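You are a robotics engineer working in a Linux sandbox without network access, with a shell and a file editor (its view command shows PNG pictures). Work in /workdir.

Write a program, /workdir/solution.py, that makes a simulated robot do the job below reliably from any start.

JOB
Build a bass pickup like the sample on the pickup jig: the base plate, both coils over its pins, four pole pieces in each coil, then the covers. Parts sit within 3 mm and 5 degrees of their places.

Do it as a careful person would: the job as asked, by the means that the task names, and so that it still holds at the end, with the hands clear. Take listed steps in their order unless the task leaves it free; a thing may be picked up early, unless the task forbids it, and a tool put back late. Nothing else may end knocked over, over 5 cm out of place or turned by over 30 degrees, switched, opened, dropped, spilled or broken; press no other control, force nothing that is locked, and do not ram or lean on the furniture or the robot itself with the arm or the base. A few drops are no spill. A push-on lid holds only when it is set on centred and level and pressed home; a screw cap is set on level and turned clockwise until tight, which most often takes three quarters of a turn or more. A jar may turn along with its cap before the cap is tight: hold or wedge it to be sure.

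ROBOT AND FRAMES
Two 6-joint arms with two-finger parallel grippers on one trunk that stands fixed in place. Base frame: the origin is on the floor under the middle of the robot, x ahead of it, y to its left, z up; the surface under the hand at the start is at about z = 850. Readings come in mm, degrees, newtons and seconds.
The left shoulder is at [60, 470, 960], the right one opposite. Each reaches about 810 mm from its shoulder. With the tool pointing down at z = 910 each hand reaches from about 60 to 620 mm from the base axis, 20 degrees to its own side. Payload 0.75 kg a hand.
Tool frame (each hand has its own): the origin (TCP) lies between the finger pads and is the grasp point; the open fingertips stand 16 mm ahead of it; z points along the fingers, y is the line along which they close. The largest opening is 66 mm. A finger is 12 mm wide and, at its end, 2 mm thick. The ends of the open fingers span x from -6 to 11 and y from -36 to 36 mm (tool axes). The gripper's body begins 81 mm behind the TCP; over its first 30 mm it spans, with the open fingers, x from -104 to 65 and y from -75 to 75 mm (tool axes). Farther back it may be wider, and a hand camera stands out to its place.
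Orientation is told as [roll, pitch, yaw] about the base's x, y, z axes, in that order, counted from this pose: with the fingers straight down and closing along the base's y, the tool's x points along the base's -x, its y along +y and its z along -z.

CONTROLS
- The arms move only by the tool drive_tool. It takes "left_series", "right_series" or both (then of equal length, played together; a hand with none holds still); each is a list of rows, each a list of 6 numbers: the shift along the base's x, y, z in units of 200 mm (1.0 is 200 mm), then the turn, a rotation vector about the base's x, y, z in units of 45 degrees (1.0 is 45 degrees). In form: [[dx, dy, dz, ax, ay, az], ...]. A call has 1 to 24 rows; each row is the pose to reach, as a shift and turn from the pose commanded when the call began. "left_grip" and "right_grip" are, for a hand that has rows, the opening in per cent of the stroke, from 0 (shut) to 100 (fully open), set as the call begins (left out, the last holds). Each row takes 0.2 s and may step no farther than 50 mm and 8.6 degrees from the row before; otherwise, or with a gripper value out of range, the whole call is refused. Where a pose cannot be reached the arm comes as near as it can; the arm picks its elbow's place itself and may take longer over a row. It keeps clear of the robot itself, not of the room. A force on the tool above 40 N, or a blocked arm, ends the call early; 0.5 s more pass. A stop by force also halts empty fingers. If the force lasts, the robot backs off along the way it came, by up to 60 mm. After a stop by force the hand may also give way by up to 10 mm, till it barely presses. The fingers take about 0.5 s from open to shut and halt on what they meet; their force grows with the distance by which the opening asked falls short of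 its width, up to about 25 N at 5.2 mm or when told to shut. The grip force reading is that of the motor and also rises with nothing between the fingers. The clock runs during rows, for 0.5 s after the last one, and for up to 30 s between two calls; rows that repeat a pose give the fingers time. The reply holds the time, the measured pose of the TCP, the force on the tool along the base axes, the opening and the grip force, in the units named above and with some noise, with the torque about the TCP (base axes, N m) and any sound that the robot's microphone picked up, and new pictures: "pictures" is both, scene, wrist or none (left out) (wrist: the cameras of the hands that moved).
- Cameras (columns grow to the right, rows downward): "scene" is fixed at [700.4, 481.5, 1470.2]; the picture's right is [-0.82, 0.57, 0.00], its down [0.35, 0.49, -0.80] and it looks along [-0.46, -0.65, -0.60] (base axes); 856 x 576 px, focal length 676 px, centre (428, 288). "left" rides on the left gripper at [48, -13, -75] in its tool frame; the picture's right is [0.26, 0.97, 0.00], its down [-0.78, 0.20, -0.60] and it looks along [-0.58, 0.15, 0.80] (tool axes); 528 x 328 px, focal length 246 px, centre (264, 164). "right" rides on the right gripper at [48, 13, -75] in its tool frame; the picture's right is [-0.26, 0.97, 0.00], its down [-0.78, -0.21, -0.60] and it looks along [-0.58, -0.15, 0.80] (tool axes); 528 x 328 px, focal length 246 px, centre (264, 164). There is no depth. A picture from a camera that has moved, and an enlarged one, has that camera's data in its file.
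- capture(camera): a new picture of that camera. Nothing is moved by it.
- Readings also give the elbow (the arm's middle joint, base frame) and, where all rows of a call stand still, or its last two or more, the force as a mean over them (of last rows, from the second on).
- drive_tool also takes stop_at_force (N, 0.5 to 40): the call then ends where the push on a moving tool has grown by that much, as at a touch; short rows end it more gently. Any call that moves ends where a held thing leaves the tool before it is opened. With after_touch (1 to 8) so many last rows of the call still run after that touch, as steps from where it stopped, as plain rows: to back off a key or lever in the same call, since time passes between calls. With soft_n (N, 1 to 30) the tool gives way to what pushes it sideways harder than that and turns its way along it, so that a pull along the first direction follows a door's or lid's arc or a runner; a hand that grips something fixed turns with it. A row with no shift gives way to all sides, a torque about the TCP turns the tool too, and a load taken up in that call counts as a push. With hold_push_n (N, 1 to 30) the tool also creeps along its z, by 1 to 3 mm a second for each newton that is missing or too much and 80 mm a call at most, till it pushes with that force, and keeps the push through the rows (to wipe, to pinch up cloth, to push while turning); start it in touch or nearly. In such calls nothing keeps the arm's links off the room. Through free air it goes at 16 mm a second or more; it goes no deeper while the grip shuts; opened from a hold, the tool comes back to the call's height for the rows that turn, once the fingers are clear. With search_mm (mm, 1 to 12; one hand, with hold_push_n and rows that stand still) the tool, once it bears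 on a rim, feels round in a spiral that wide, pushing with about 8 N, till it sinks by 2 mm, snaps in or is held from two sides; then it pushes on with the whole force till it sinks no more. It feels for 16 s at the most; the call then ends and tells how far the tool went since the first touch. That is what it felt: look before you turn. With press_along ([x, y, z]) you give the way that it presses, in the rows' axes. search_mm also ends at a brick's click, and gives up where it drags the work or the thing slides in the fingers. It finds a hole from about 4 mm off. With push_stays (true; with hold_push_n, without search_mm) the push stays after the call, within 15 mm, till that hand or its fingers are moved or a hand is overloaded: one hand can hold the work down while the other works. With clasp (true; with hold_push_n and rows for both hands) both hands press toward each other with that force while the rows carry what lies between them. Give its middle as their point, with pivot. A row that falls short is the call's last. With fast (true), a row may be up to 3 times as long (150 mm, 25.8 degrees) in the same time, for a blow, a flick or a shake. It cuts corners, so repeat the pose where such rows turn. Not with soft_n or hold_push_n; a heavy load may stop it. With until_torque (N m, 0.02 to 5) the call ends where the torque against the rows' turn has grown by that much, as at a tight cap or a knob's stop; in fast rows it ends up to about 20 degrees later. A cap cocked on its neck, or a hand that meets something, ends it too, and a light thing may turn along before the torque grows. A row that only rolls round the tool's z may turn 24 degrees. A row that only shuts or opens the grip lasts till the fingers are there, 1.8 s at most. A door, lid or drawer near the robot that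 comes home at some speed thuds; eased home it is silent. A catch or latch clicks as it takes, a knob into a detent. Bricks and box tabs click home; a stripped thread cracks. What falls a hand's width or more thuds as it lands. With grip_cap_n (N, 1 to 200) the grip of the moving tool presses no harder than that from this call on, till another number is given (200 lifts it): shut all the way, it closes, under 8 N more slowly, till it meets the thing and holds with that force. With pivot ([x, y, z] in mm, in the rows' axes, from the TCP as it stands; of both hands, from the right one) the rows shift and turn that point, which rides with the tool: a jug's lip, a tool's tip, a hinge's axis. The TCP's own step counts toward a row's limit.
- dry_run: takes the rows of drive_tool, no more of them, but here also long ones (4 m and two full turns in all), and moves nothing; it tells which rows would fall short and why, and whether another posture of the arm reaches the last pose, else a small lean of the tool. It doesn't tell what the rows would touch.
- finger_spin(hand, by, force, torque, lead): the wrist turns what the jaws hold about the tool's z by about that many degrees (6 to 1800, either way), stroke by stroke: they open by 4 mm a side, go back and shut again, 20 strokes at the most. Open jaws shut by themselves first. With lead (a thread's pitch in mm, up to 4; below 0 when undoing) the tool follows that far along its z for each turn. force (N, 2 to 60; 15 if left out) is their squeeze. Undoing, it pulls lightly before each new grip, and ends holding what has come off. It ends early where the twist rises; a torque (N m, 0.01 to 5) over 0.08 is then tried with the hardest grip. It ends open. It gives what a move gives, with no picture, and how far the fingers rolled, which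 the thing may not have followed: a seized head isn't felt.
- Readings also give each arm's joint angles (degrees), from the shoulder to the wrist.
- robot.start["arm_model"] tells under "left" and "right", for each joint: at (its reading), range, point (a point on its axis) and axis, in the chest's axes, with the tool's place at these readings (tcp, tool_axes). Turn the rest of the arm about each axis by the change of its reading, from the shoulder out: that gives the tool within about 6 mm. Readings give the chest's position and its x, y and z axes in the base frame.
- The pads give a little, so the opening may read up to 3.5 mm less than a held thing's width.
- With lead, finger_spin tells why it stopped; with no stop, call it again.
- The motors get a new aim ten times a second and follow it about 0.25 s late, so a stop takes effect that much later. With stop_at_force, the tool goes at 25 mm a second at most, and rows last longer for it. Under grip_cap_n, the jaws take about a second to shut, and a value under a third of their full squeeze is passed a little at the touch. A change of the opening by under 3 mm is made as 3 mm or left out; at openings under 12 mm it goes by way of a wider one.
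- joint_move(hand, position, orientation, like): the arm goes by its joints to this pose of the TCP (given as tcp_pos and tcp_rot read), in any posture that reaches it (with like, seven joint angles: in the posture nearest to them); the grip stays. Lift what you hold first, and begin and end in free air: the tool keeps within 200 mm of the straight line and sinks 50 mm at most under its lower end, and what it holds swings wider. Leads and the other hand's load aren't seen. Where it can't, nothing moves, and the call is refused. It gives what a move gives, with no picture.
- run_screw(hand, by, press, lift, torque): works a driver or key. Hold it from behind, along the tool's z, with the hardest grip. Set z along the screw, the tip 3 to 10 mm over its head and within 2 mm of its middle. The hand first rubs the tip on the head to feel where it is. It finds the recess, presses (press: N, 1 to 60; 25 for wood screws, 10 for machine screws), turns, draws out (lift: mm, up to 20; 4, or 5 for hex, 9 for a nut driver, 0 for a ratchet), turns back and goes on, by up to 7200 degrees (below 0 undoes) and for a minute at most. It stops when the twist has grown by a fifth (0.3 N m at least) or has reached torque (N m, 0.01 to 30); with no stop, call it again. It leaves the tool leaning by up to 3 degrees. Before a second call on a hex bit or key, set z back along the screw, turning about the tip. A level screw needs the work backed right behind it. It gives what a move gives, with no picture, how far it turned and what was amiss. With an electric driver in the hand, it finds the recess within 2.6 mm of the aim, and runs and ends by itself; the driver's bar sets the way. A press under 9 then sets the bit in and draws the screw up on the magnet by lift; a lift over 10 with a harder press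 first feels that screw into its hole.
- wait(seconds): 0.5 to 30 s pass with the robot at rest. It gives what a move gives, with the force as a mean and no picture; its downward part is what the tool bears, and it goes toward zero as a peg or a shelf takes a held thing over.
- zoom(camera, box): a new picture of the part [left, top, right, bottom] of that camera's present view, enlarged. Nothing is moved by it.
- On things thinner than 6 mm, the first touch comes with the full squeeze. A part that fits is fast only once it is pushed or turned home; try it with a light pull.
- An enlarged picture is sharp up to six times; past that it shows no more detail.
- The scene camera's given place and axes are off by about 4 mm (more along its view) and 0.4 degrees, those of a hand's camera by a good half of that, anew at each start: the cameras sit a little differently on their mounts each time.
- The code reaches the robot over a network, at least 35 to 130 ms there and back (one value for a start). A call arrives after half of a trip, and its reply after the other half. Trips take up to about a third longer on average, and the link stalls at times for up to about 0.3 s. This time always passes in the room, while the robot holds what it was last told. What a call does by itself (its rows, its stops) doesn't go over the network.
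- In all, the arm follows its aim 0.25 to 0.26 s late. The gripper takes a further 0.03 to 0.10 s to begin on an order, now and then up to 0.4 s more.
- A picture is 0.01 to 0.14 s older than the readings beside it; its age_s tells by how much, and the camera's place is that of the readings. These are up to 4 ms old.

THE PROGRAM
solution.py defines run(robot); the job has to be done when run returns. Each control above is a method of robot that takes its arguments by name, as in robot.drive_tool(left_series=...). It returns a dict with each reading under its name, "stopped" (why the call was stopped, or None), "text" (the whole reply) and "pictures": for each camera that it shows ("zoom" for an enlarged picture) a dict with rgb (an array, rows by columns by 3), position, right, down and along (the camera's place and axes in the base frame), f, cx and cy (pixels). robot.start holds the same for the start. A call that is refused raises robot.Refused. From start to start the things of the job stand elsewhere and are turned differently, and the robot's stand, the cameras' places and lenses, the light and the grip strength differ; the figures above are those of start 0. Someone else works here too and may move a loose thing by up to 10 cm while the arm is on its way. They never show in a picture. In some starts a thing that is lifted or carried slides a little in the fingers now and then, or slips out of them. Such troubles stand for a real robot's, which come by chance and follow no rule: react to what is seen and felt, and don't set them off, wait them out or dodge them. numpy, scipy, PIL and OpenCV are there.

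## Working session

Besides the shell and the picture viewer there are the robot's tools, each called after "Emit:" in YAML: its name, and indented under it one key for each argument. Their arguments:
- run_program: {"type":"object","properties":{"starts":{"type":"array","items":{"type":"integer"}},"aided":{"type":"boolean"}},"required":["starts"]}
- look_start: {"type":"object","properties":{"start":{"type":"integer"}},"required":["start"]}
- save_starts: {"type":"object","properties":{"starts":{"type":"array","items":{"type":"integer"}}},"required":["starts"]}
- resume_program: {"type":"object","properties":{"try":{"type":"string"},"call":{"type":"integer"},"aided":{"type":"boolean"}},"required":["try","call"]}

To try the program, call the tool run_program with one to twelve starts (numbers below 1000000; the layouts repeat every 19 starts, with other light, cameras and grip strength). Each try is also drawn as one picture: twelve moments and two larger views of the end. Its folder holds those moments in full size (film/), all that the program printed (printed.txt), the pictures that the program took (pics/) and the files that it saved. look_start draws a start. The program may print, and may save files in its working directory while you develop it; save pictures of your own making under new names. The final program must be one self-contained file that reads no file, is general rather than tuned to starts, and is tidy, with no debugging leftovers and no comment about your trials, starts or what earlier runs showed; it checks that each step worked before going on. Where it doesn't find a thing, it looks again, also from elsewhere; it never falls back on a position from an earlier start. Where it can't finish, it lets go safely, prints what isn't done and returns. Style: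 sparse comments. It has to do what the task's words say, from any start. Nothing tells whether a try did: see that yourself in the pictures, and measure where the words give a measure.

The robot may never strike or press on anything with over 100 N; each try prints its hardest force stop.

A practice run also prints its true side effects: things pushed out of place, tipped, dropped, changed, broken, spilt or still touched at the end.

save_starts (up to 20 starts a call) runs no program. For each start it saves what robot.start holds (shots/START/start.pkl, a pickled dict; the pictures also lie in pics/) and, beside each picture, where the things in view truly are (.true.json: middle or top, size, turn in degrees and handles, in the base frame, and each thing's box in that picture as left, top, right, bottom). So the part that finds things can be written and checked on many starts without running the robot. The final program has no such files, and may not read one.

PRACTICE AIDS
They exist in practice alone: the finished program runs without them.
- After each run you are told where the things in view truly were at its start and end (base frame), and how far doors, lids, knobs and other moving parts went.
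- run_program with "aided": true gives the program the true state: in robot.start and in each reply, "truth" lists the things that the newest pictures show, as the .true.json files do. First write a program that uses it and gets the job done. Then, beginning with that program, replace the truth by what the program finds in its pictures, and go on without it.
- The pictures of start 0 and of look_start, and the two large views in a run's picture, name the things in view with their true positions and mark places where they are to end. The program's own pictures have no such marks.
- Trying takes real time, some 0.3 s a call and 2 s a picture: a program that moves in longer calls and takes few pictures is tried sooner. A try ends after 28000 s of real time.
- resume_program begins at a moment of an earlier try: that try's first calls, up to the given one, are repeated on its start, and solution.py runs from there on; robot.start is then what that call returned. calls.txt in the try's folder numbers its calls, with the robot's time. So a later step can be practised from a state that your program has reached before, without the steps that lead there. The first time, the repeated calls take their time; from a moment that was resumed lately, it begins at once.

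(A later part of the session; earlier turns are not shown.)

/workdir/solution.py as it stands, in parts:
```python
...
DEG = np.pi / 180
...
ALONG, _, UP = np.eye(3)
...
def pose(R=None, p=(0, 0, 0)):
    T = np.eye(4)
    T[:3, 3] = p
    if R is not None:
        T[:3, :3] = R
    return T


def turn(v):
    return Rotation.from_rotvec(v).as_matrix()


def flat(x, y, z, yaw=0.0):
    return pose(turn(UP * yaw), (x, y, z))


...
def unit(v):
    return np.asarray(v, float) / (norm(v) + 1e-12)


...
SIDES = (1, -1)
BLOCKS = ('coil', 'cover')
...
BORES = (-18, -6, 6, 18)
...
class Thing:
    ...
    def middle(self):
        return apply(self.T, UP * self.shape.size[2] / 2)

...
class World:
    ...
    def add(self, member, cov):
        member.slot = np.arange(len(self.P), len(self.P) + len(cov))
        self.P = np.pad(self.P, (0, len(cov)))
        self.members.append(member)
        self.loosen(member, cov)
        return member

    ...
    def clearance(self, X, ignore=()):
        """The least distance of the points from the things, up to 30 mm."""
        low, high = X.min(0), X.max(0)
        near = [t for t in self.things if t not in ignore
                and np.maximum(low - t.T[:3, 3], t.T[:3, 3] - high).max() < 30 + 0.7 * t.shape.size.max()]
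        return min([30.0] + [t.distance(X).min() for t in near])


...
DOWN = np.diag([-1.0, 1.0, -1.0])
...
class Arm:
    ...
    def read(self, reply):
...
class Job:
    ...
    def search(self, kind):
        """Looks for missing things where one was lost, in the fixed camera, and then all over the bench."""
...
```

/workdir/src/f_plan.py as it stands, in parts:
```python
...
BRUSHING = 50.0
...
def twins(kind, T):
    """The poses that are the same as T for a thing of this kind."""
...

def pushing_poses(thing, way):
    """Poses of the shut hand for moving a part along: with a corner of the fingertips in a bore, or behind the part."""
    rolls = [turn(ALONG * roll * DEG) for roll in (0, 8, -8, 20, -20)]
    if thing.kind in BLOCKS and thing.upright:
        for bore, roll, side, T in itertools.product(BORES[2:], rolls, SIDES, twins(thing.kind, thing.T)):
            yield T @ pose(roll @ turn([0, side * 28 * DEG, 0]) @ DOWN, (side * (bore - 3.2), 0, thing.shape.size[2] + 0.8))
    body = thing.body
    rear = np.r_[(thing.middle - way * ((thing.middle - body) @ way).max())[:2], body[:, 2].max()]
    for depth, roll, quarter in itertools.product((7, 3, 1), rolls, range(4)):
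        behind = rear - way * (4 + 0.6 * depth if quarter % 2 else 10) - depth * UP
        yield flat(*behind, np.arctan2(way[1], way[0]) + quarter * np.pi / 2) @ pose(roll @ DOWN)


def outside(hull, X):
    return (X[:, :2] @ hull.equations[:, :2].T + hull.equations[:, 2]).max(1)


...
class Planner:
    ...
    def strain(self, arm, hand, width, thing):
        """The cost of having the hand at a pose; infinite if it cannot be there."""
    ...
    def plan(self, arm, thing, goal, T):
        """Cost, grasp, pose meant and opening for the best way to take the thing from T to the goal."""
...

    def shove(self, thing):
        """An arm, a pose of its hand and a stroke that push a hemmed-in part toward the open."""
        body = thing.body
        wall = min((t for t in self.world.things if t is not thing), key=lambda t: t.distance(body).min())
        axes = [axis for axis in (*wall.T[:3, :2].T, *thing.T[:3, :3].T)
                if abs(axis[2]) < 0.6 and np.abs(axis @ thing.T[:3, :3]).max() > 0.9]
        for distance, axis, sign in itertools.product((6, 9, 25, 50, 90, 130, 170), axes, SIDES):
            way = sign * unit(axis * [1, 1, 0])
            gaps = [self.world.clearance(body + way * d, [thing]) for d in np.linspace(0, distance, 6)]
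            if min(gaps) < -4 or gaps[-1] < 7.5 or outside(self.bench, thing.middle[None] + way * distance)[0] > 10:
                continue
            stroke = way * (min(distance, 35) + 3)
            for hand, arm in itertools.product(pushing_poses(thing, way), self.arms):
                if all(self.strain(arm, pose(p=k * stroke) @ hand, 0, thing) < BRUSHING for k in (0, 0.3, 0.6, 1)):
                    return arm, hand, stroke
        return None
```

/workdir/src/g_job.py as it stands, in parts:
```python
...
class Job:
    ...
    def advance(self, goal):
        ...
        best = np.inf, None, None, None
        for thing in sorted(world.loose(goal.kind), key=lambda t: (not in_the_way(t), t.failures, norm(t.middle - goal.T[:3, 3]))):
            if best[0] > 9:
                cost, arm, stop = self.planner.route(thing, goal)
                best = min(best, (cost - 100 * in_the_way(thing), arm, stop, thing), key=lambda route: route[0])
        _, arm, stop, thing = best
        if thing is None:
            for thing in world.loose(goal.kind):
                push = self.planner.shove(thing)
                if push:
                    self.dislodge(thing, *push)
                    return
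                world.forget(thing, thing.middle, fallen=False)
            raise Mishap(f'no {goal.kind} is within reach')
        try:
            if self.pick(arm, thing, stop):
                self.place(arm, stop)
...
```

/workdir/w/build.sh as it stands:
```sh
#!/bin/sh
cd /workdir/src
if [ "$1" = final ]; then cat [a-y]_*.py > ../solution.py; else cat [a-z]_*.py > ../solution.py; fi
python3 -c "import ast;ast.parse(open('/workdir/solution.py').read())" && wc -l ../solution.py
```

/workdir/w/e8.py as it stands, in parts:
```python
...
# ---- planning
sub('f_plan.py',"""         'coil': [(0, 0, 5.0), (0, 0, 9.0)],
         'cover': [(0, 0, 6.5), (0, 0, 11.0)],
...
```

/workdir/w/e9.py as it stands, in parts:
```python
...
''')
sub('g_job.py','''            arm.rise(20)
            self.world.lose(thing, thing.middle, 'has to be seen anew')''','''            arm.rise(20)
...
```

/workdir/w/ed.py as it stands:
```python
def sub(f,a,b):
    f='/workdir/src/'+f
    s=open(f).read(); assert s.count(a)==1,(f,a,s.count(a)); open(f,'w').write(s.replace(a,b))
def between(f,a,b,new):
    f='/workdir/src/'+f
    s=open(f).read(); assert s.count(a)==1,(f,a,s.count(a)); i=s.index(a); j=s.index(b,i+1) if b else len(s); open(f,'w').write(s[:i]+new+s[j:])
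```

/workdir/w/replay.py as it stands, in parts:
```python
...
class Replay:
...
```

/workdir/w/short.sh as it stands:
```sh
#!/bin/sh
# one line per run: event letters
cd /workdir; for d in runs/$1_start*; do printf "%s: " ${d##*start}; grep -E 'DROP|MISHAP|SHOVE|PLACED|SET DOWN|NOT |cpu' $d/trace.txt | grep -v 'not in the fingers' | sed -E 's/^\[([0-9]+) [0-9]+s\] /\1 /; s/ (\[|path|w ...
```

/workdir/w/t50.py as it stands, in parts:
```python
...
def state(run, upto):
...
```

Emit:
run_program:
  starts: [130,142,143,144,145,147,148,152]
  aided: true

```text
start 130: the program ran to its end; ended at 500 s after 385 calls; force stops 0; side effects: none; picture: runs/022_start130/film.png
truly, at the start (base frame, mm): base plate middle [412.0, -36.0, 867.0], turned -92.0 degrees; pickup coil middle [470.0, -418.0, 857.0], turned -56.0 degrees; pickup cover middle [377.0, -473.0, 858.0], turned 114.0 degrees; pole piece middle [527.0, 124.0, 859.0], turned -94.0 degrees; pole piece middle [482.0, -33.0, 859.0], turned -98.0 degrees; pole piece middle [443.0, 66.0, 859.0], turned -79.0 degrees; pole piece middle [525.0, -96.0, 867.0], turned -104.0 degrees; pickup coil middle [385.0, -557.0, 857.0], turned -25.0 degrees; pickup cover middle [562.0, -405.0, 858.0], turned 64.0 degrees; pole piece middle [544.0, 70.0, 859.0], turned 36.0 degrees; pole piece middle [478.0, 36.0, 859.0], turned -69.0 degrees; pole piece middle [346.0, -38.0, 859.0], turned -32.0 degrees; pole piece middle [564.0, -106.0, 867.0], turned -104.0 degrees; plate rest middle [412.0, -36.0, 856.0], turned -92.0 degrees; pole piece holder middle [558.0, -43.0, 857.0], turned -104.0 degrees; sample pickup middle [561.0, -250.0, 877.0], turned -90.0 degrees
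truly, at the end (base frame, mm): base plate middle [435.0, -250.0, 875.0], turned 90.0 degrees; pickup coil middle [419.0, -280.0, 881.0], turned 90.0 degrees; pickup cover middle [452.0, -220.0, 882.0], turned -90.0 degrees; pole piece middle [527.0, 124.0, 859.0], turned -94.0 degrees; pole piece middle [482.0, -33.0, 859.0], turned -98.0 degrees; pole piece middle [443.0, 66.0, 859.0], turned -79.0 degrees; pole piece middle [444.0, -312.0, 868.0], turned -42.0 degrees; pickup coil middle [452.0, -220.0, 881.0], turned 90.0 degrees; pickup cover middle [419.0, -280.0, 882.0], turned -90.0 degrees; pole piece middle [544.0, 70.0, 859.0], turned 36.0 degrees; pole piece middle [478.0, 36.0, 859.0], turned -69.0 degrees; pole piece middle [346.0, -38.0, 859.0], turned -32.0 degrees; pole piece middle [564.0, -106.0, 867.0], turned -104.0 degrees; sample pickup middle [561.0, -250.0, 877.0], turned -90.0 degrees
truly, parts that move: workbox handle turns from 0 (shut) to 72 (open) degrees: -0 at the start, -0 to -0 on the way, -0 at the end; test button slides from 0 (shut) to 4 (open) mm: -0 at the start, -0 to -0 on the way, -0 at the end
Trying again: the coil is not in the fingers
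Trying again: the pole is not in the fingers
Trying again: no pole is within reach
Trying again: no pole is within reach
Trying again: no pole is within reach
Trying again: no pole is within reach
Trying again: no pole is within reach
Trying again: the cover is not in the fingers
Not done: 8 of 8 pole parts are not in place.

start 142: the program ran to its end; ended at 693 s after 580 calls; force stops 0; side effects: none; picture: runs/022_start142/film.png
truly, at the start (base frame, mm): base plate middle [346.0, 160.0, 867.0], turned -92.0 degrees; pickup coil middle [338.0, -239.0, 857.0], turned -110.0 degrees; pickup cover middle [495.0, -349.0, 858.0], turned -2.0 degrees; pole piece middle [415.0, 203.0, 859.0], turned 34.0 degrees; pole piece middle [326.0, 280.0, 859.0], turned 175.0 degrees; pole piece middle [331.0, 333.0, 859.0], turned 84.0 degrees; pole piece middle [455.0, 105.0, 867.0], turned -90.0 degrees; pickup coil middle [544.0, -242.0, 857.0], turned -146.0 degrees; pickup cover middle [453.0, -195.0, 858.0], turned 83.0 degrees; pole piece middle [519.0, 164.0, 859.0], turned 103.0 degrees; pole piece middle [413.0, 141.0, 859.0], turned -96.0 degrees; pole piece middle [516.0, 301.0, 859.0], turned 125.0 degrees; pole piece middle [495.0, 105.0, 867.0], turned -90.0 degrees; plate rest middle [346.0, 160.0, 856.0], turned -92.0 degrees; pole piece holder middle [475.0, 165.0, 857.0], turned -90.0 degrees; sample pickup middle [511.0, -50.0, 877.0], turned -90.0 degrees
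truly, at the end (base frame, mm): base plate middle [385.0, -50.0, 875.0], turned 90.0 degrees; pickup coil middle [368.0, -80.0, 881.0], turned 90.0 degrees; pickup cover middle [402.0, -20.0, 882.0], turned -90.0 degrees; pole piece middle [415.0, 203.0, 859.0], turned 34.0 degrees; pole piece middle [326.0, 280.0, 859.0], turned 175.0 degrees; pole piece middle [331.0, 333.0, 859.0], turned 84.0 degrees; pole piece middle [401.0, -39.0, 883.0], turned 152.0 degrees; pickup coil middle [401.0, -21.0, 881.0], turned -90.0 degrees; pickup cover middle [367.0, -80.0, 882.0], turned -90.0 degrees; pole piece middle [519.0, 164.0, 859.0], turned 103.0 degrees; pole piece middle [413.0, 141.0, 859.0], turned -96.0 degrees; pole piece middle [516.0, 301.0, 859.0], turned 125.0 degrees; pole piece middle [495.0, 105.0, 867.0], turned -90.0 degrees; plate rest middle [346.0, 160.0, 856.0], turned -92.0 degrees; pole piece holder middle [475.0, 165.0, 857.0], turned -90.0 degrees
truly, parts that move: test button slides from 0 (shut) to 4 (open) mm: -0 at the start, -0 to -0 on the way, -0 at the end
Trying again: the coil is not in the fingers
Trying again: the pole is not in the fingers
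Trying again: the cover is not in the fingers
Trying again: the cover is not where it was
Not done: 7 of 8 pole parts are not in place.

start 143: the program ran to its end; ended at 705 s after 460 calls; force stops 0; side effects: none; picture: runs/022_start143/film.png
truly, at the start (base frame, mm): base plate middle [331.0, -8.0, 867.0], turned -90.0 degrees; pickup coil middle [268.0, -291.0, 857.0], turned -56.0 degrees; pickup cover middle [362.0, -350.0, 858.0], turned -162.0 degrees; pole piece middle [271.0, 115.0, 859.0], turned -105.0 degrees; pole piece middle [405.0, 88.0, 859.0], turned 92.0 degrees; pole piece middle [372.0, 140.0, 859.0], turned -32.0 degrees; pole piece middle [409.0, -43.0, 867.0], turned -99.0 degrees; pickup coil middle [393.0, -469.0, 857.0], turned -112.0 degrees; pickup cover middle [320.0, -476.0, 858.0], turned 79.0 degrees; pole piece middle [275.0, 172.0, 859.0], turned 123.0 degrees; pole piece middle [259.0, 81.0, 859.0], turned -29.0 degrees; pole piece middle [264.0, 1.0, 859.0], turned -84.0 degrees; pole piece middle [448.0, -49.0, 867.0], turned -99.0 degrees; plate rest middle [331.0, -8.0, 856.0], turned -90.0 degrees; pole piece holder middle [437.0, 13.0, 857.0], turned -99.0 degrees; sample pickup middle [461.0, -200.0, 877.0], turned -90.0 degrees
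truly, at the end (base frame, mm): base plate middle [335.0, -200.0, 875.0], turned 90.0 degrees; pickup coil middle [317.0, -230.0, 881.0], turned -90.0 degrees; pickup cover middle [398.0, -143.0, 858.0], turned 90.0 degrees; pole piece middle [271.0, 115.0, 859.0], turned -105.0 degrees; pole piece middle [405.0, 88.0, 859.0], turned 92.0 degrees; pole piece middle [372.0, 140.0, 859.0], turned -32.0 degrees; pole piece middle [351.0, -189.0, 883.0], turned 178.0 degrees; pickup coil middle [351.0, -171.0, 881.0], turned -90.0 degrees; pickup cover middle [352.0, -171.0, 882.0], turned 90.0 degrees; pole piece middle [275.0, 172.0, 859.0], turned 123.0 degrees; pole piece middle [259.0, 81.0, 859.0], turned -29.0 degrees; pole piece middle [264.0, 1.0, 859.0], turned -84.0 degrees; pole piece middle [448.0, -49.0, 867.0], turned -99.0 degrees; nine-volt battery middle [585.0, -365.0, 874.0], turned -117.0 degrees; sample pickup middle [461.0, -200.0, 877.0], turned -90.0 degrees; guitar pick middle [562.0, 255.0, 851.0], turned -90.0 degrees
truly, parts that move: workbox handle turns from 0 (shut) to 72 (open) degrees: -0 at the start, -0 to -0 on the way, -0 at the end
Trying again: the coil is not in the fingers
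Trying again: the pole is not in the fingers
Trying again: the cover is not in the fingers
Trying again: no cover is within reach
Trying again: no cover is within reach
Trying again: no cover is within reach
Trying again: no cover is within reach
Trying again: no cover is within reach
Trying again: no cover is within reach
Stopped: no cover is within reach
Not done: 1 of 2 cover parts are not in place.
Not done: 7 of 8 pole parts are not in place.

start 144: the program ran to its end; ended at 584 s after 479 calls; force stops 0; side effects: none; picture: runs/022_start144/film.png
truly, at the start (base frame, mm): base plate middle [332.0, 174.0, 867.0], turned -84.0 degrees; pickup coil middle [254.0, -123.0, 857.0], turned 38.0 degrees; pickup cover middle [518.0, -208.0, 858.0], turned 172.0 degrees; pole piece middle [459.0, 266.0, 859.0], turned 179.0 degrees; pole piece middle [430.0, 337.0, 859.0], turned 85.0 degrees; pole piece middle [377.0, 306.0, 859.0], turned -8.0 degrees; pole piece middle [415.0, 92.0, 867.0], turned -86.0 degrees; pickup coil middle [265.0, -265.0, 857.0], turned 109.0 degrees; pickup cover middle [393.0, -249.0, 858.0], turned -126.0 degrees; pole piece middle [350.0, 337.0, 859.0], turned 122.0 degrees; pole piece middle [261.0, 167.0, 859.0], turned 127.0 degrees; pole piece middle [315.0, 286.0, 859.0], turned 16.0 degrees; pole piece middle [454.0, 95.0, 867.0], turned -86.0 degrees; plate rest middle [332.0, 174.0, 856.0], turned -84.0 degrees; pole piece holder middle [431.0, 153.0, 857.0], turned -86.0 degrees; guitar pick middle [548.0, 358.0, 851.0], turned -53.0 degrees
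truly, at the end (base frame, mm): base plate middle [335.0, -50.0, 875.0], turned 90.0 degrees; pickup coil middle [318.0, -79.0, 881.0], turned -90.0 degrees; pickup cover middle [353.0, -19.0, 882.0], turned -90.0 degrees; pole piece middle [459.0, 266.0, 859.0], turned 179.0 degrees; pole piece middle [430.0, 337.0, 859.0], turned 85.0 degrees; pole piece middle [377.0, 306.0, 859.0], turned -8.0 degrees; pole piece middle [352.0, -38.0, 883.0], turned -15.0 degrees; pickup coil middle [353.0, -19.0, 881.0], turned 90.0 degrees; pickup cover middle [318.0, -79.0, 882.0], turned -90.0 degrees; pole piece middle [350.0, 337.0, 859.0], turned 122.0 degrees; pole piece middle [261.0, 167.0, 859.0], turned 127.0 degrees; pole piece middle [315.0, 286.0, 859.0], turned 16.0 degrees; pole piece middle [454.0, 95.0, 867.0], turned -86.0 degrees; plate rest middle [332.0, 174.0, 856.0], turned -84.0 degrees; guitar pick middle [548.0, 358.0, 851.0], turned -53.0 degrees; guitar pick middle [562.0, 405.0, 851.0], turned -90.0 degrees
Trying again: the coil is not in the fingers
Trying again: the coil is not where it was
Trying again: the pole is not in the fingers
Trying again: the cover is not in the fingers
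Not done: 7 of 8 pole parts are not in place.

start 145: the program ran to its end; ended at 706 s after 542 calls; force stops 0; side effects: none; picture: runs/022_start145/film.png
truly, at the start (base frame, mm): base plate middle [318.0, 100.0, 867.0], turned -90.0 degrees; pickup coil middle [384.0, -257.0, 857.0], turned -155.0 degrees; pickup cover middle [403.0, -365.0, 858.0], turned -101.0 degrees; pole piece middle [372.0, 96.0, 859.0], turned 98.0 degrees; pole piece middle [355.0, 211.0, 859.0], turned -2.0 degrees; pole piece middle [451.0, 250.0, 859.0], turned 103.0 degrees; pole piece middle [405.0, 55.0, 867.0], turned -90.0 degrees; pickup coil middle [284.0, -259.0, 857.0], turned -153.0 degrees; pickup cover middle [525.0, -250.0, 858.0], turned 100.0 degrees; pole piece middle [411.0, 235.0, 859.0], turned -16.0 degrees; pole piece middle [306.0, 208.0, 859.0], turned -151.0 degrees; pole piece middle [368.0, 276.0, 859.0], turned -121.0 degrees; pole piece middle [445.0, 55.0, 867.0], turned -90.0 degrees; plate rest middle [318.0, 100.0, 856.0], turned -90.0 degrees; pole piece holder middle [425.0, 115.0, 857.0], turned -90.0 degrees; sample pickup middle [461.0, -100.0, 877.0], turned -90.0 degrees
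truly, at the end (base frame, mm): base plate middle [335.0, -100.0, 875.0], turned -90.0 degrees; pickup coil middle [318.0, -129.0, 881.0], turned -90.0 degrees; pickup cover middle [319.0, -128.0, 882.0], turned -90.0 degrees; pole piece middle [372.0, 96.0, 859.0], turned 98.0 degrees; pole piece middle [355.0, 211.0, 859.0], turned -2.0 degrees; pole piece middle [451.0, 250.0, 859.0], turned 103.0 degrees; pole piece middle [318.0, -147.0, 883.0], turned 45.0 degrees; pickup coil middle [352.0, -69.0, 881.0], turned -90.0 degrees; pickup cover middle [352.0, -70.0, 882.0], turned -90.0 degrees; pole piece middle [411.0, 235.0, 859.0], turned -16.0 degrees; pole piece middle [306.0, 208.0, 859.0], turned -151.0 degrees; pole piece middle [368.0, 276.0, 859.0], turned -121.0 degrees; pole piece middle [445.0, 55.0, 867.0], turned -90.0 degrees; plate rest middle [318.0, 100.0, 856.0], turned -90.0 degrees; nine-volt battery middle [585.0, -265.0, 874.0], turned -117.0 degrees
truly, parts that move: front workbox catch turns from 0 (shut) to 180 (open) degrees: 0 at the start, 0 to 0 on the way, 0 at the end; test button slides from 0 (shut) to 4 (open) mm: -0 at the start, -0 to -0 on the way, -0 at the end
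Trying again: the coil is not in the fingers
Trying again: the pole is not in the fingers
Trying again: the pole is not where it was
Trying again: the cover is not in the fingers
Not done: 7 of 8 pole parts are not in place.

start 147: the program ran to its end; ended at 659 s after 525 calls; force stops 0; side effects: none; picture: runs/022_start147/film.png
truly, at the start (base frame, mm): base plate middle [346.0, 55.0, 867.0], turned -75.0 degrees; pickup coil middle [393.0, -309.0, 857.0], turned -14.0 degrees; pickup cover middle [307.0, -304.0, 858.0], turned 74.0 degrees; pole piece middle [425.0, 238.0, 859.0], turned -70.0 degrees; pole piece middle [349.0, 199.0, 859.0], turned -40.0 degrees; pole piece middle [294.0, 168.0, 859.0], turned -155.0 degrees; pole piece middle [455.0, 5.0, 867.0], turned -90.0 degrees; pickup coil middle [558.0, -328.0, 857.0], turned 113.0 degrees; pickup cover middle [376.0, -406.0, 858.0], turned 84.0 degrees; pole piece middle [362.0, 252.0, 859.0], turned 14.0 degrees; pole piece middle [421.0, 57.0, 859.0], turned 102.0 degrees; pole piece middle [518.0, 83.0, 859.0], turned -172.0 degrees; pole piece middle [495.0, 5.0, 867.0], turned -90.0 degrees; plate rest middle [346.0, 55.0, 856.0], turned -75.0 degrees; pole piece holder middle [475.0, 65.0, 857.0], turned -90.0 degrees; sample pickup middle [511.0, -150.0, 877.0], turned -90.0 degrees
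truly, at the end (base frame, mm): base plate middle [385.0, -150.0, 875.0], turned 90.0 degrees; pickup coil middle [368.0, -180.0, 881.0], turned 90.0 degrees; pickup cover middle [367.0, -181.0, 882.0], turned -90.0 degrees; pole piece middle [425.0, 238.0, 859.0], turned -70.0 degrees; pole piece middle [349.0, 199.0, 859.0], turned -40.0 degrees; pole piece middle [294.0, 168.0, 859.0], turned -155.0 degrees; pole piece middle [402.0, -138.0, 883.0], turned 125.0 degrees; pickup coil middle [402.0, -120.0, 881.0], turned 90.0 degrees; pickup cover middle [402.0, -120.0, 882.0], turned 90.0 degrees; pole piece middle [362.0, 252.0, 859.0], turned 14.0 degrees; pole piece middle [421.0, 57.0, 859.0], turned 102.0 degrees; pole piece middle [518.0, 83.0, 859.0], turned -172.0 degrees; pole piece middle [495.0, 5.0, 867.0], turned -90.0 degrees
truly, parts that move: workbox handle turns from 0 (shut) to 72 (open) degrees: -0 at the start, -0 to -0 on the way, -0 at the end
Trying again: the coil is not in the fingers
Trying again: the coil is not in the fingers
Trying again: the pole is not in the fingers
Trying again: the cover is not in the fingers
Not done: 7 of 8 pole parts are not in place.

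start 148: the program ran to its end; ended at 584 s after 470 calls; force stops 0; side effects: none; picture: runs/022_start148/film.png
truly, at the start (base frame, mm): base plate middle [365.0, 46.0, 867.0], turned -88.0 degrees; pickup coil middle [497.0, -297.0, 857.0], turned 35.0 degrees; pickup cover middle [337.0, -365.0, 858.0], turned -143.0 degrees; pole piece middle [304.0, 99.0, 859.0], turned 83.0 degrees; pole piece middle [432.0, 77.0, 859.0], turned 67.0 degrees; pole piece middle [305.0, 73.0, 859.0], turned 55.0 degrees; pole piece middle [473.0, 18.0, 867.0], turned -98.0 degrees; pickup coil middle [320.0, -261.0, 857.0], turned 179.0 degrees; pickup cover middle [505.0, -416.0, 858.0], turned -36.0 degrees; pole piece middle [390.0, 155.0, 859.0], turned 135.0 degrees; pole piece middle [443.0, 236.0, 859.0], turned -55.0 degrees; pole piece middle [368.0, 244.0, 859.0], turned -102.0 degrees; pole piece middle [512.0, 13.0, 867.0], turned -98.0 degrees; plate rest middle [365.0, 46.0, 856.0], turned -88.0 degrees; sample pickup middle [511.0, -150.0, 877.0], turned -90.0 degrees; pole piece holder middle [500.0, 75.0, 857.0], turned -98.0 degrees
truly, at the end (base frame, mm): base plate middle [385.0, -151.0, 875.0], turned 90.0 degrees; pickup coil middle [402.0, -121.0, 881.0], turned 90.0 degrees; pickup cover middle [367.0, -181.0, 882.0], turned 91.0 degrees; pole piece middle [304.0, 99.0, 859.0], turned 83.0 degrees; pole piece middle [432.0, 77.0, 859.0], turned 67.0 degrees; pole piece middle [305.0, 73.0, 859.0], turned 55.0 degrees; pole piece middle [402.0, -138.0, 883.0], turned 15.0 degrees; pickup coil middle [368.0, -181.0, 881.0], turned 91.0 degrees; pickup cover middle [402.0, -121.0, 882.0], turned 90.0 degrees;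 pole piece middle [390.0, 155.0, 859.0], turned 135.0 degrees; pole piece middle [443.0, 236.0, 859.0], turned -55.0 degrees; pole piece middle [368.0, 244.0, 859.0], turned -102.0 degrees; pole piece middle [512.0, 13.0, 867.0], turned -98.0 degrees
truly, parts that move: workbox handle turns from 0 (shut) to 72 (open) degrees: -0 at the start, -0 to -0 on the way, -0 at the end
Trying again: the coil is not in the fingers
Trying again: the pole is not in the fingers
Trying again: the cover is not in the fingers
Not done: 7 of 8 pole parts are not in place.

start 152: the program ran to its end; ended at 529 s after 469 calls; force stops 0; side effects: none; picture: runs/022_start152/film.png
truly, at the start (base frame, mm): base plate middle [358.0, -41.0, 867.0], turned -83.0 degrees; pickup coil middle [304.0, -284.0, 857.0], turned 56.0 degrees; pickup cover middle [458.0, -545.0, 858.0], turned -158.0 degrees; pole piece middle [419.0, 115.0, 859.0], turned -102.0 degrees; pole piece middle [499.0, 97.0, 859.0], turned -14.0 degrees; pole piece middle [422.0, -43.0, 859.0], turned -103.0 degrees; pole piece middle [455.0, -95.0, 867.0], turned -90.0 degrees; pickup coil middle [450.0, -431.0, 857.0], turned -26.0 degrees; pickup cover middle [536.0, -457.0, 858.0], turned -167.0 degrees; pole piece middle [319.0, 79.0, 859.0], turned 73.0 degrees; pole piece middle [454.0, 135.0, 859.0], turned -10.0 degrees; pole piece middle [492.0, 126.0, 859.0], turned 106.0 degrees; pole piece middle [495.0, -95.0, 867.0], turned -90.0 degrees; plate rest middle [358.0, -41.0, 856.0], turned -83.0 degrees; pole piece holder middle [475.0, -35.0, 857.0], turned -90.0 degrees; sample pickup middle [511.0, -250.0, 877.0], turned -90.0 degrees
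truly, at the end (base frame, mm): base plate middle [385.0, -250.0, 875.0], turned 90.0 degrees; pickup coil middle [368.0, -280.0, 881.0], turned 90.0 degrees; pickup cover middle [402.0, -220.0, 882.0], turned -90.0 degrees; pole piece middle [419.0, 115.0, 859.0], turned -102.0 degrees; pole piece middle [499.0, 97.0, 859.0], turned -14.0 degrees; pole piece middle [422.0, -43.0, 859.0], turned -103.0 degrees; pole piece middle [402.0, -238.0, 883.0], turned 177.0 degrees; pickup coil middle [402.0, -220.0, 881.0], turned 90.0 degrees; pickup cover middle [369.0, -280.0, 882.0], turned -89.0 degrees; pole piece middle [319.0, 79.0, 859.0], turned 73.0 degrees; pole piece middle [454.0, 135.0, 859.0], turned -10.0 degrees; pole piece middle [492.0, 126.0, 859.0], turned 106.0 degrees; pole piece middle [495.0, -95.0, 867.0], turned -90.0 degrees; sample pickup middle [511.0, -250.0, 877.0], turned -90.0 degrees; nine-volt battery middle [635.0, -415.0, 874.0], turned -117.0 degrees
truly, parts that move: workbox handle turns from 0 (shut) to 72 (open) degrees: -0 at the start, -0 to -0 on the way, -0 at the end
Trying again: the coil is not in the fingers
Trying again: the coil is not where it was
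Trying again: the pole is not in the fingers
Trying again: the cover is not in the fingers
Not done: 7 of 8 pole parts are not in place.
```

```bash
cd /workdir; w/build.sh final; cp -r src src_022
w/short.sh 022; grep -h SHOVE runs/022_start*/trace.txt | sed 's/   */ /g; s/ [0-9]*s\]/]/; s/SHOVE //' | cut -c1-140 | head -24
```

```text
1935 ../solution.py
130: 73 +plate;94 vcoil;147 +coil;147 S;204 +coil;223 vpole near;233 MISHAP no pole is ;239 MISHAP no pole is ;245 MISHAP no pole is ;251 MISHAP no pole is ;257 MISHAP no pole is ;260 MISHAP no pole is ;260 MISHAP GAVE UP pol;280 vcover;326 +cover;326 S;383 +cover;385 cpu 174;
142: 77 +plate;100 vcoil;149 +coil;149 S;214 +coil;246 _pole;267 vpole near;312 +pole;333 vcover;349 !is not where it w;398 +cover;398 S;423 S;444 S;578 +cover;580 cpu 189;
143: 79 +plate;100 vcoil;147 +coil;147 S;209 +coil;232 vpole near;272 _pole;306 _pole;340 +pole;358 vcover;416 +cover;416 MISHAP no cover is;421 MISHAP no cover is;424 MISHAP no cover is;427 S;450 MISHAP no cover is;453 MISHAP no cover is;456 MISHAP no cover is;459 MISHAP no cover is;460 cpu 300;
144: 74 +plate;95 vcoil;112 !is not where it w;150 +coil;150 S;224 +coil;244 vpole near;281 _pole;316 _pole;353 +pole;373 vcover;417 +cover;417 S;477 +cover;479 cpu 161;
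145: 66 +plate;88 vcoil;131 +coil;131 S;189 +coil;208 vpole near;245 _pole;279 _pole;286 !is not where it w;327 +pole;348 vcover;393 +cover;393 S;417 S;440 S;463 S;540 +cover;542 cpu 187;
147: 82 +plate;101 vcoil;169 +coil;169 S;229 +coil;250 vpole near;257 S;281 S;331 _pole;362 _pole;398 +pole;418 vcover;462 +cover;462 S;523 +cover;525 cpu 201;
148: 82 +plate;105 vcoil;152 +coil;152 S;214 +coil;237 vpole near;272 _pole;305 _pole;343 +pole;362 vcover;410 +cover;410 S;468 +cover;470 cpu 148;
152: 80 +plate;99 vcoil;145 +coil;145 S;177 !is not where it w;218 +coil;240 vpole near;282 _pole;343 +pole;361 vcover;406 +cover;406 S;467 +cover;469 cpu 133;
[147] coil [ 497.3 -282. 849.9] yaw -90.3 tilt 0.0 right [ 497.3 -284.8 864.7] yaw 89.7 tilt 152.0 [12. 0.03 0. ]
[326] cover [ 382.5 -250.9 849.8] yaw 90.0 tilt 0.0 right [ 382.5 -248.1 866.9] yaw -90.0 tilt 152.0 [-9. -0.02 -0. ]
[149] coil [ 445.9 -103.7 849.9] yaw 86.4 tilt 0.0 right [ 445.7 -106.5 864.7] yaw 86.4 tilt 152.0 [ 9. 0.01 -0. ]
[398] cover [448.2 -18.1 849.8] yaw 90.0 tilt 0.0 left [448.2 -15.3 866.9] yaw -90.0 tilt 152.0 [ 0.06 -38. 0. ]
[423] cover [449.5 -42.6 850. ] yaw 89.7 tilt 0.0 right [449.5 -45.4 867.1] yaw 89.7 tilt 152.0 [ 0.06 -38. 0. ]
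[444] cover [448.8 -78.7 850. ] yaw 90.0 tilt 0.0 right [448.8 -81.5 867.1] yaw 90.0 tilt 152.0 [ 0.06 -38. 0. ]
[147] coil [ 388.5 -254.7 850. ] yaw -90.4 tilt 0.0 right [ 388.5 -257.5 864.8] yaw 89.6 tilt 152.0 [12. -0.03 -0. ]
[427] cover [ 392.9 -143.1 850. ] yaw 90.0 tilt 0.0 right [ 392.9 -140.3 867.1] yaw -90.0 tilt 152.0 [ 9. -0.02 0. ]
[150] coil [275.8 8.9 849.9] yaw 89.8 tilt 0.0 left [275.8 11.7 864.7] yaw -90.2 tilt 152.0 [-12. 0.06 -0. ]
[417] cover [271.1 -49.7 849.9] yaw 91.5 tilt 0.0 right [271. -46.9 867. ] yaw -88.5 tilt 152.0 [-12. 0.09 0. ]
[131] coil [390.5 -50.4 849.9] yaw 92.6 tilt 0.0 left [390.4 -47.6 864.7] yaw -87.4 tilt 152.0 [ 9. 0.01 -0. ]
[393] cover [ 391.3 -103.2 850. ] yaw 89.7 tilt 0.0 right [ 391.3 -100.4 867.1] yaw -90.3 tilt 152.0 [ 0.1 -38. -0. ]
[417] cover [ 391.3 -126.8 850.1] yaw 89.9 tilt 0.0 right [ 391.3 -124. 867.2] yaw -90.1 tilt 152.0 [ 0.09 -38. -0. ]
[440] cover [ 389.8 -145.7 850.1] yaw 90.2 tilt 0.0 right [ 389.8 -142.9 867.2] yaw -89.8 tilt 152.0 [ 0.09 -38. -0. ]
[463] cover [ 388.8 -165. 850. ] yaw 89.9 tilt 0.0 right [ 388.8 -162.2 867.1] yaw -90.1 tilt 152.0 [ 0.09 -38. -0. ]
[169] coil [ 324.3 -126.2 849.8] yaw 91.3 tilt 0.0 right [ 324.2 -123.4 864.6] yaw -88.7 tilt 152.0 [-9. 0. 0.]
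[257] pole [ 375. -123.6 868. ] yaw 102.6 tilt 90.0 right [ 373.3 -130.1 869. ] yaw -0.0 tilt 160.0 [ 0.01 38. 0. ]
[281] pole [375.5 -90.2 868. ] yaw -76.8 tilt 90.0 right [ 373.7 -101. 869. ] yaw -90.0 tilt 180.0 [ 0.01 38. 0. ]
[462] cover [ 324.1 -148. 849.9] yaw 89.8 tilt 0.0 right [ 324.1 -145.2 867. ] yaw -90.2 tilt 152.0 [-9. -0.01 0. ]
[152] coil [ 325.2 -103.2 850. ] yaw -90.0 tilt 0.0 right [ 325.2 -106. 864.8] yaw 90.0 tilt 152.0 [-12. 0.03 0. ]
[410] cover [ 321.9 -132.2 849.9] yaw 88.2 tilt 0.0 right [ 322. -129.4 867. ] yaw -91.8 tilt 152.0 [-12. 0.01 0. ]
[145] coil [ 326.8 -220.4 849.8] yaw 89.4 tilt 0.0 right [ 326.8 -217.6 864.6] yaw -90.5 tilt 152.0 [-9. -0.04 -0. ]
[406] cover [ 325.3 -203.8 849.9] yaw 90.2 tilt 0.0 right [ 325.3 -201. 867. ] yaw -89.8 tilt 152.0 [-9. -0.03 0. ]
```

```bash
cd /workdir/w; export OMP_NUM_THREADS=1 OPENBLAS_NUM_THREADS=1; python3 - <<'E'
from ed import *
between('f_plan.py', '''def pushing_poses(thing, way):''', '''def outside(hull, X):''', '''def pushing_poses(thing, way):
    """Poses of the shut hand for moving a part along: a corner of the fingertips in a bore, behind the part, or on it."""
    rolls = [turn(ALONG * roll * DEG) for roll in (0, 8, -8, 20, -20)]
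    if thing.kind in BLOCKS and thing.upright:
        for bore, roll, side, T in itertools.product(BORES[2:], rolls, SIDES, twins(thing.kind, thing.T)):
            yield T @ pose(roll @ turn([0, side * 28 * DEG, 0]) @ DOWN, (side * (bore - 3.2), 0, thing.shape.size[2] + 0.8))
    body = thing.body
    top, rear = np.r_[thing.middle[:2], body[:, 2].max()], ((thing.middle - body) @ way).max()
    for depth, roll, quarter in itertools.product((7, 3, 1, 0), rolls, range(4)):
        back = rear + (4 + 0.6 * depth if quarter % 2 else 10) if depth else 0
        yield flat(*top - back * way - depth * UP, np.arctan2(way[1], way[0]) + quarter * np.pi / 2) @ pose(roll @ DOWN)


''')
between('f_plan.py', '''    def shove(self, thing):''', None, '''    def shove(self, thing, goal):
        """An arm, a pose of its hand and a stroke that move a hemmed-in part toward where it can be taken."""
        body = thing.body
        wall = min((t for t in self.world.things if t is not thing), key=lambda t: t.distance(body).min())
        axes = [axis for axis in (*wall.T[:3, :2].T, *thing.T[:3, :3].T)
                if abs(axis[2]) < 0.6 and (thing.kind == 'pole' or np.abs(axis @ thing.T[:3, :3]).max() > 0.9)]
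        for distance, axis, sign in itertools.product((6, 9, 25, 50, 90, 130, 170, 210), axes, SIDES):
            way = sign * unit(axis * [1, 1, 0])
            gaps = [self.world.clearance(body + way * d, [thing]) for d in np.linspace(0, distance, 6)]
            if min(gaps) < -4 or outside(self.bench, thing.middle[None] + way * distance)[0] > 10:
                continue
            there = pose(p=way * distance) @ thing.T
            if gaps[-1] < 7.5 and not (thing.upright and any(self.plan(a, thing, goal, there)[0] < 12 for a in self.arms)):
                continue
            stroke = way * (min(distance, 35) + 3)
            for hand, arm in itertools.product(pushing_poses(thing, way), self.arms):
                if all(self.strain(arm, pose(p=k * stroke) @ hand, 0, thing) < BRUSHING for k in (0, 0.3, 0.6, 1)):
                    return arm, hand, stroke
        return None
''')
sub('g_job.py', 'self.planner.shove(thing)', 'self.planner.shove(thing, goal)')
E
./build.sh final; cat > t63.py <<'E'
from replay import *
import time
os.makedirs('/tmp/smoke',exist_ok=True); os.chdir('/tmp/smoke')
run=sys.argv[1]; hi=int(sys.argv[2])
old=open(f'/workdir/runs/{run}/solution.py').read(); new=open('/workdir/solution.py').read()
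N={'__name__':'new'}; exec(compile(new,'new','exec'),N)
G={'__name__':'prog'}; exec(compile(old,'prog','exec'),G); G['_S']['draw']=False
rb=Replay(run); rb.L=rb.L[:hi]
f=G['Planner'].shove
def shove(s,t):
    r=f(s,t)
    if r is None:
        g=next(g for g in G['_S']['job'].goals if g.part is None and g.kind==t.kind); t0=time.time()
        n=N['Planner'].shove(s,t,g)
        print(run,rb.i,t.kind,t.middle.round(),'->',n and (n[0].side,n[1][:3,3].round(1),n[2].round(1)),'%.0fs'%(time.time()-t0),flush=True)
    return r
G['Planner'].shove=shove
try: G['run'](rb)
except End: pass
E
(timeout 560 python3 t63.py 022_start130 241 > o0.txt 2>&1 &); timeout 560 python3 t63.py 022_start143 455 > o1.txt 2>&1; grep -hv "Trying\|Not done" o0.txt o1.txt | cut -c1-200 | tail -12
```

```text
1938 ../solution.py
022_start130 233 pole [ 451. -309.  868.] -> ('right', array([ 451.1, -289. ,  869. ]), array([  0.2, -38. ,   0. ])) 0s
022_start130 239 pole [ 451. -309.  868.] -> ('right', array([ 451.1, -289.1,  869. ]), array([  0.2, -38. ,   0. ])) 0s
022_start143 416 cover [ 393. -143.  858.] -> ('right', array([ 393. , -140.3,  867.1]), array([ 9., -0.,  0.])) 1s
022_start143 421 cover [ 393. -143.  858.] -> ('right', array([ 392.9, -140.4,  867.2]), array([ 9., -0.,  0.])) 1s
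022_start143 424 cover [ 393. -143.  858.] -> ('right', array([ 392.8, -140. ,  867.2]), array([ 9., -0.,  0.])) 1s
022_start143 450 cover [ 397. -142.  858.] -> ('right', array([ 397.2, -139.2,  867.2]), array([ 9., -0.,  0.])) 1s
022_start143 453 cover [ 397. -142.  858.] -> ('right', array([ 397.1, -138.7,  867.2]), array([ 9., -0.,  0.])) 1s
```

```bash
cd /workdir; python3 - <<'E'
import ast,re,collections
src=open('solution.py').read(); tree=ast.parse(src)
words=collections.Counter(re.findall(r'[A-Za-z_]\w*',src))
names=set()
for n in ast.walk(tree):
    if isinstance(n,(ast.FunctionDef,ast.ClassDef)): names.add(n.name)
    if isinstance(n,ast.Name) and isinstance(n.ctx,ast.Store): names.add(n.id)
    if isinstance(n,ast.Attribute) and isinstance(n.ctx,ast.Store): names.add(n.attr)
    if isinstance(n,ast.arg): names.add(n.arg)
    if isinstance(n,ast.alias): names.add(n.asname or n.name)
print('once:',[n for n in names if words[n]==1])
for f in ast.walk(tree):
    if isinstance(f,ast.FunctionDef):
        st={n.id for n in ast.walk(f) if isinstance(n,ast.Name) and isinstance(n.ctx,ast.Store)}|{a.arg for a in f.args.args}
        ld={n.id for n in ast.walk(f) if isinstance(n,ast.Name) and isinstance(n.ctx,ast.Load)}
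        u=st-ld-{'_','self'}
        if u: print('unused in',f.name,u)
L=src.split('\n'); print(len(L),'max len',max(map(len,L)),'>125:',sum(len(l)>125 for l in L))
print([l.strip() for l in L if re.search(r'\b(open\(|pickle|truth|imwrite|TODO|debug)',l)])
print('\n'.join(l.strip() for l in L if l.strip().startswith('#') and '-----' not in l))
print([l.strip() for l in L if 'print(' in l])
E
```

```text
once: ['run']
1939 max len 134 >125: 11
[]
# An edge is a row of point, tangent and the normal of a face that has to be in view.
# Each shape has its origin in the middle of its underside and its length along x.
# Edges that fall together count once, and the long ones, which many things have, by half.
# An empty bore has much the same outline, but not the grey of steel.
# Its sign stands behind it, as seen from the robot.
# What seems to stand on top of a coil is one of its bores.
# The hand's frame has the tool's axes and its origin midway between the fingertips.
# How far the command has to lead each joint when it turns backward and forward, and more so under load.
# Joint offsets, sag under weight, the hand's mounting, and what changes from place to place.
# The held thing, and the hand's pose in its frame: when it was taken, and as last seen.
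# Where the fingertips may go in the thing's frame, best first.
# How far a part goes over or into what takes it.
# The cost of a pose in which the hand would just brush something; it is never planned.
# How a thing may sit in the fingers, about the fingertips: as it was picked, after a slide and after a knock.
# Shut fingers would hide the thing, so they stay open for a single look from higher up.
# A part that leaves the fingers right over its goal may well have fallen into it.
# The plate all but hides its rest, which then shows only by the plate's height.
["print('While letting go:', mishap)", "print('Trying again:', mishap)", "print('While parking:', mishap)", "print(f'Not done: {missing} of {COUNTS[kind]} {kind} parts are not in place.')", "print('Stopped:', error)"]
```

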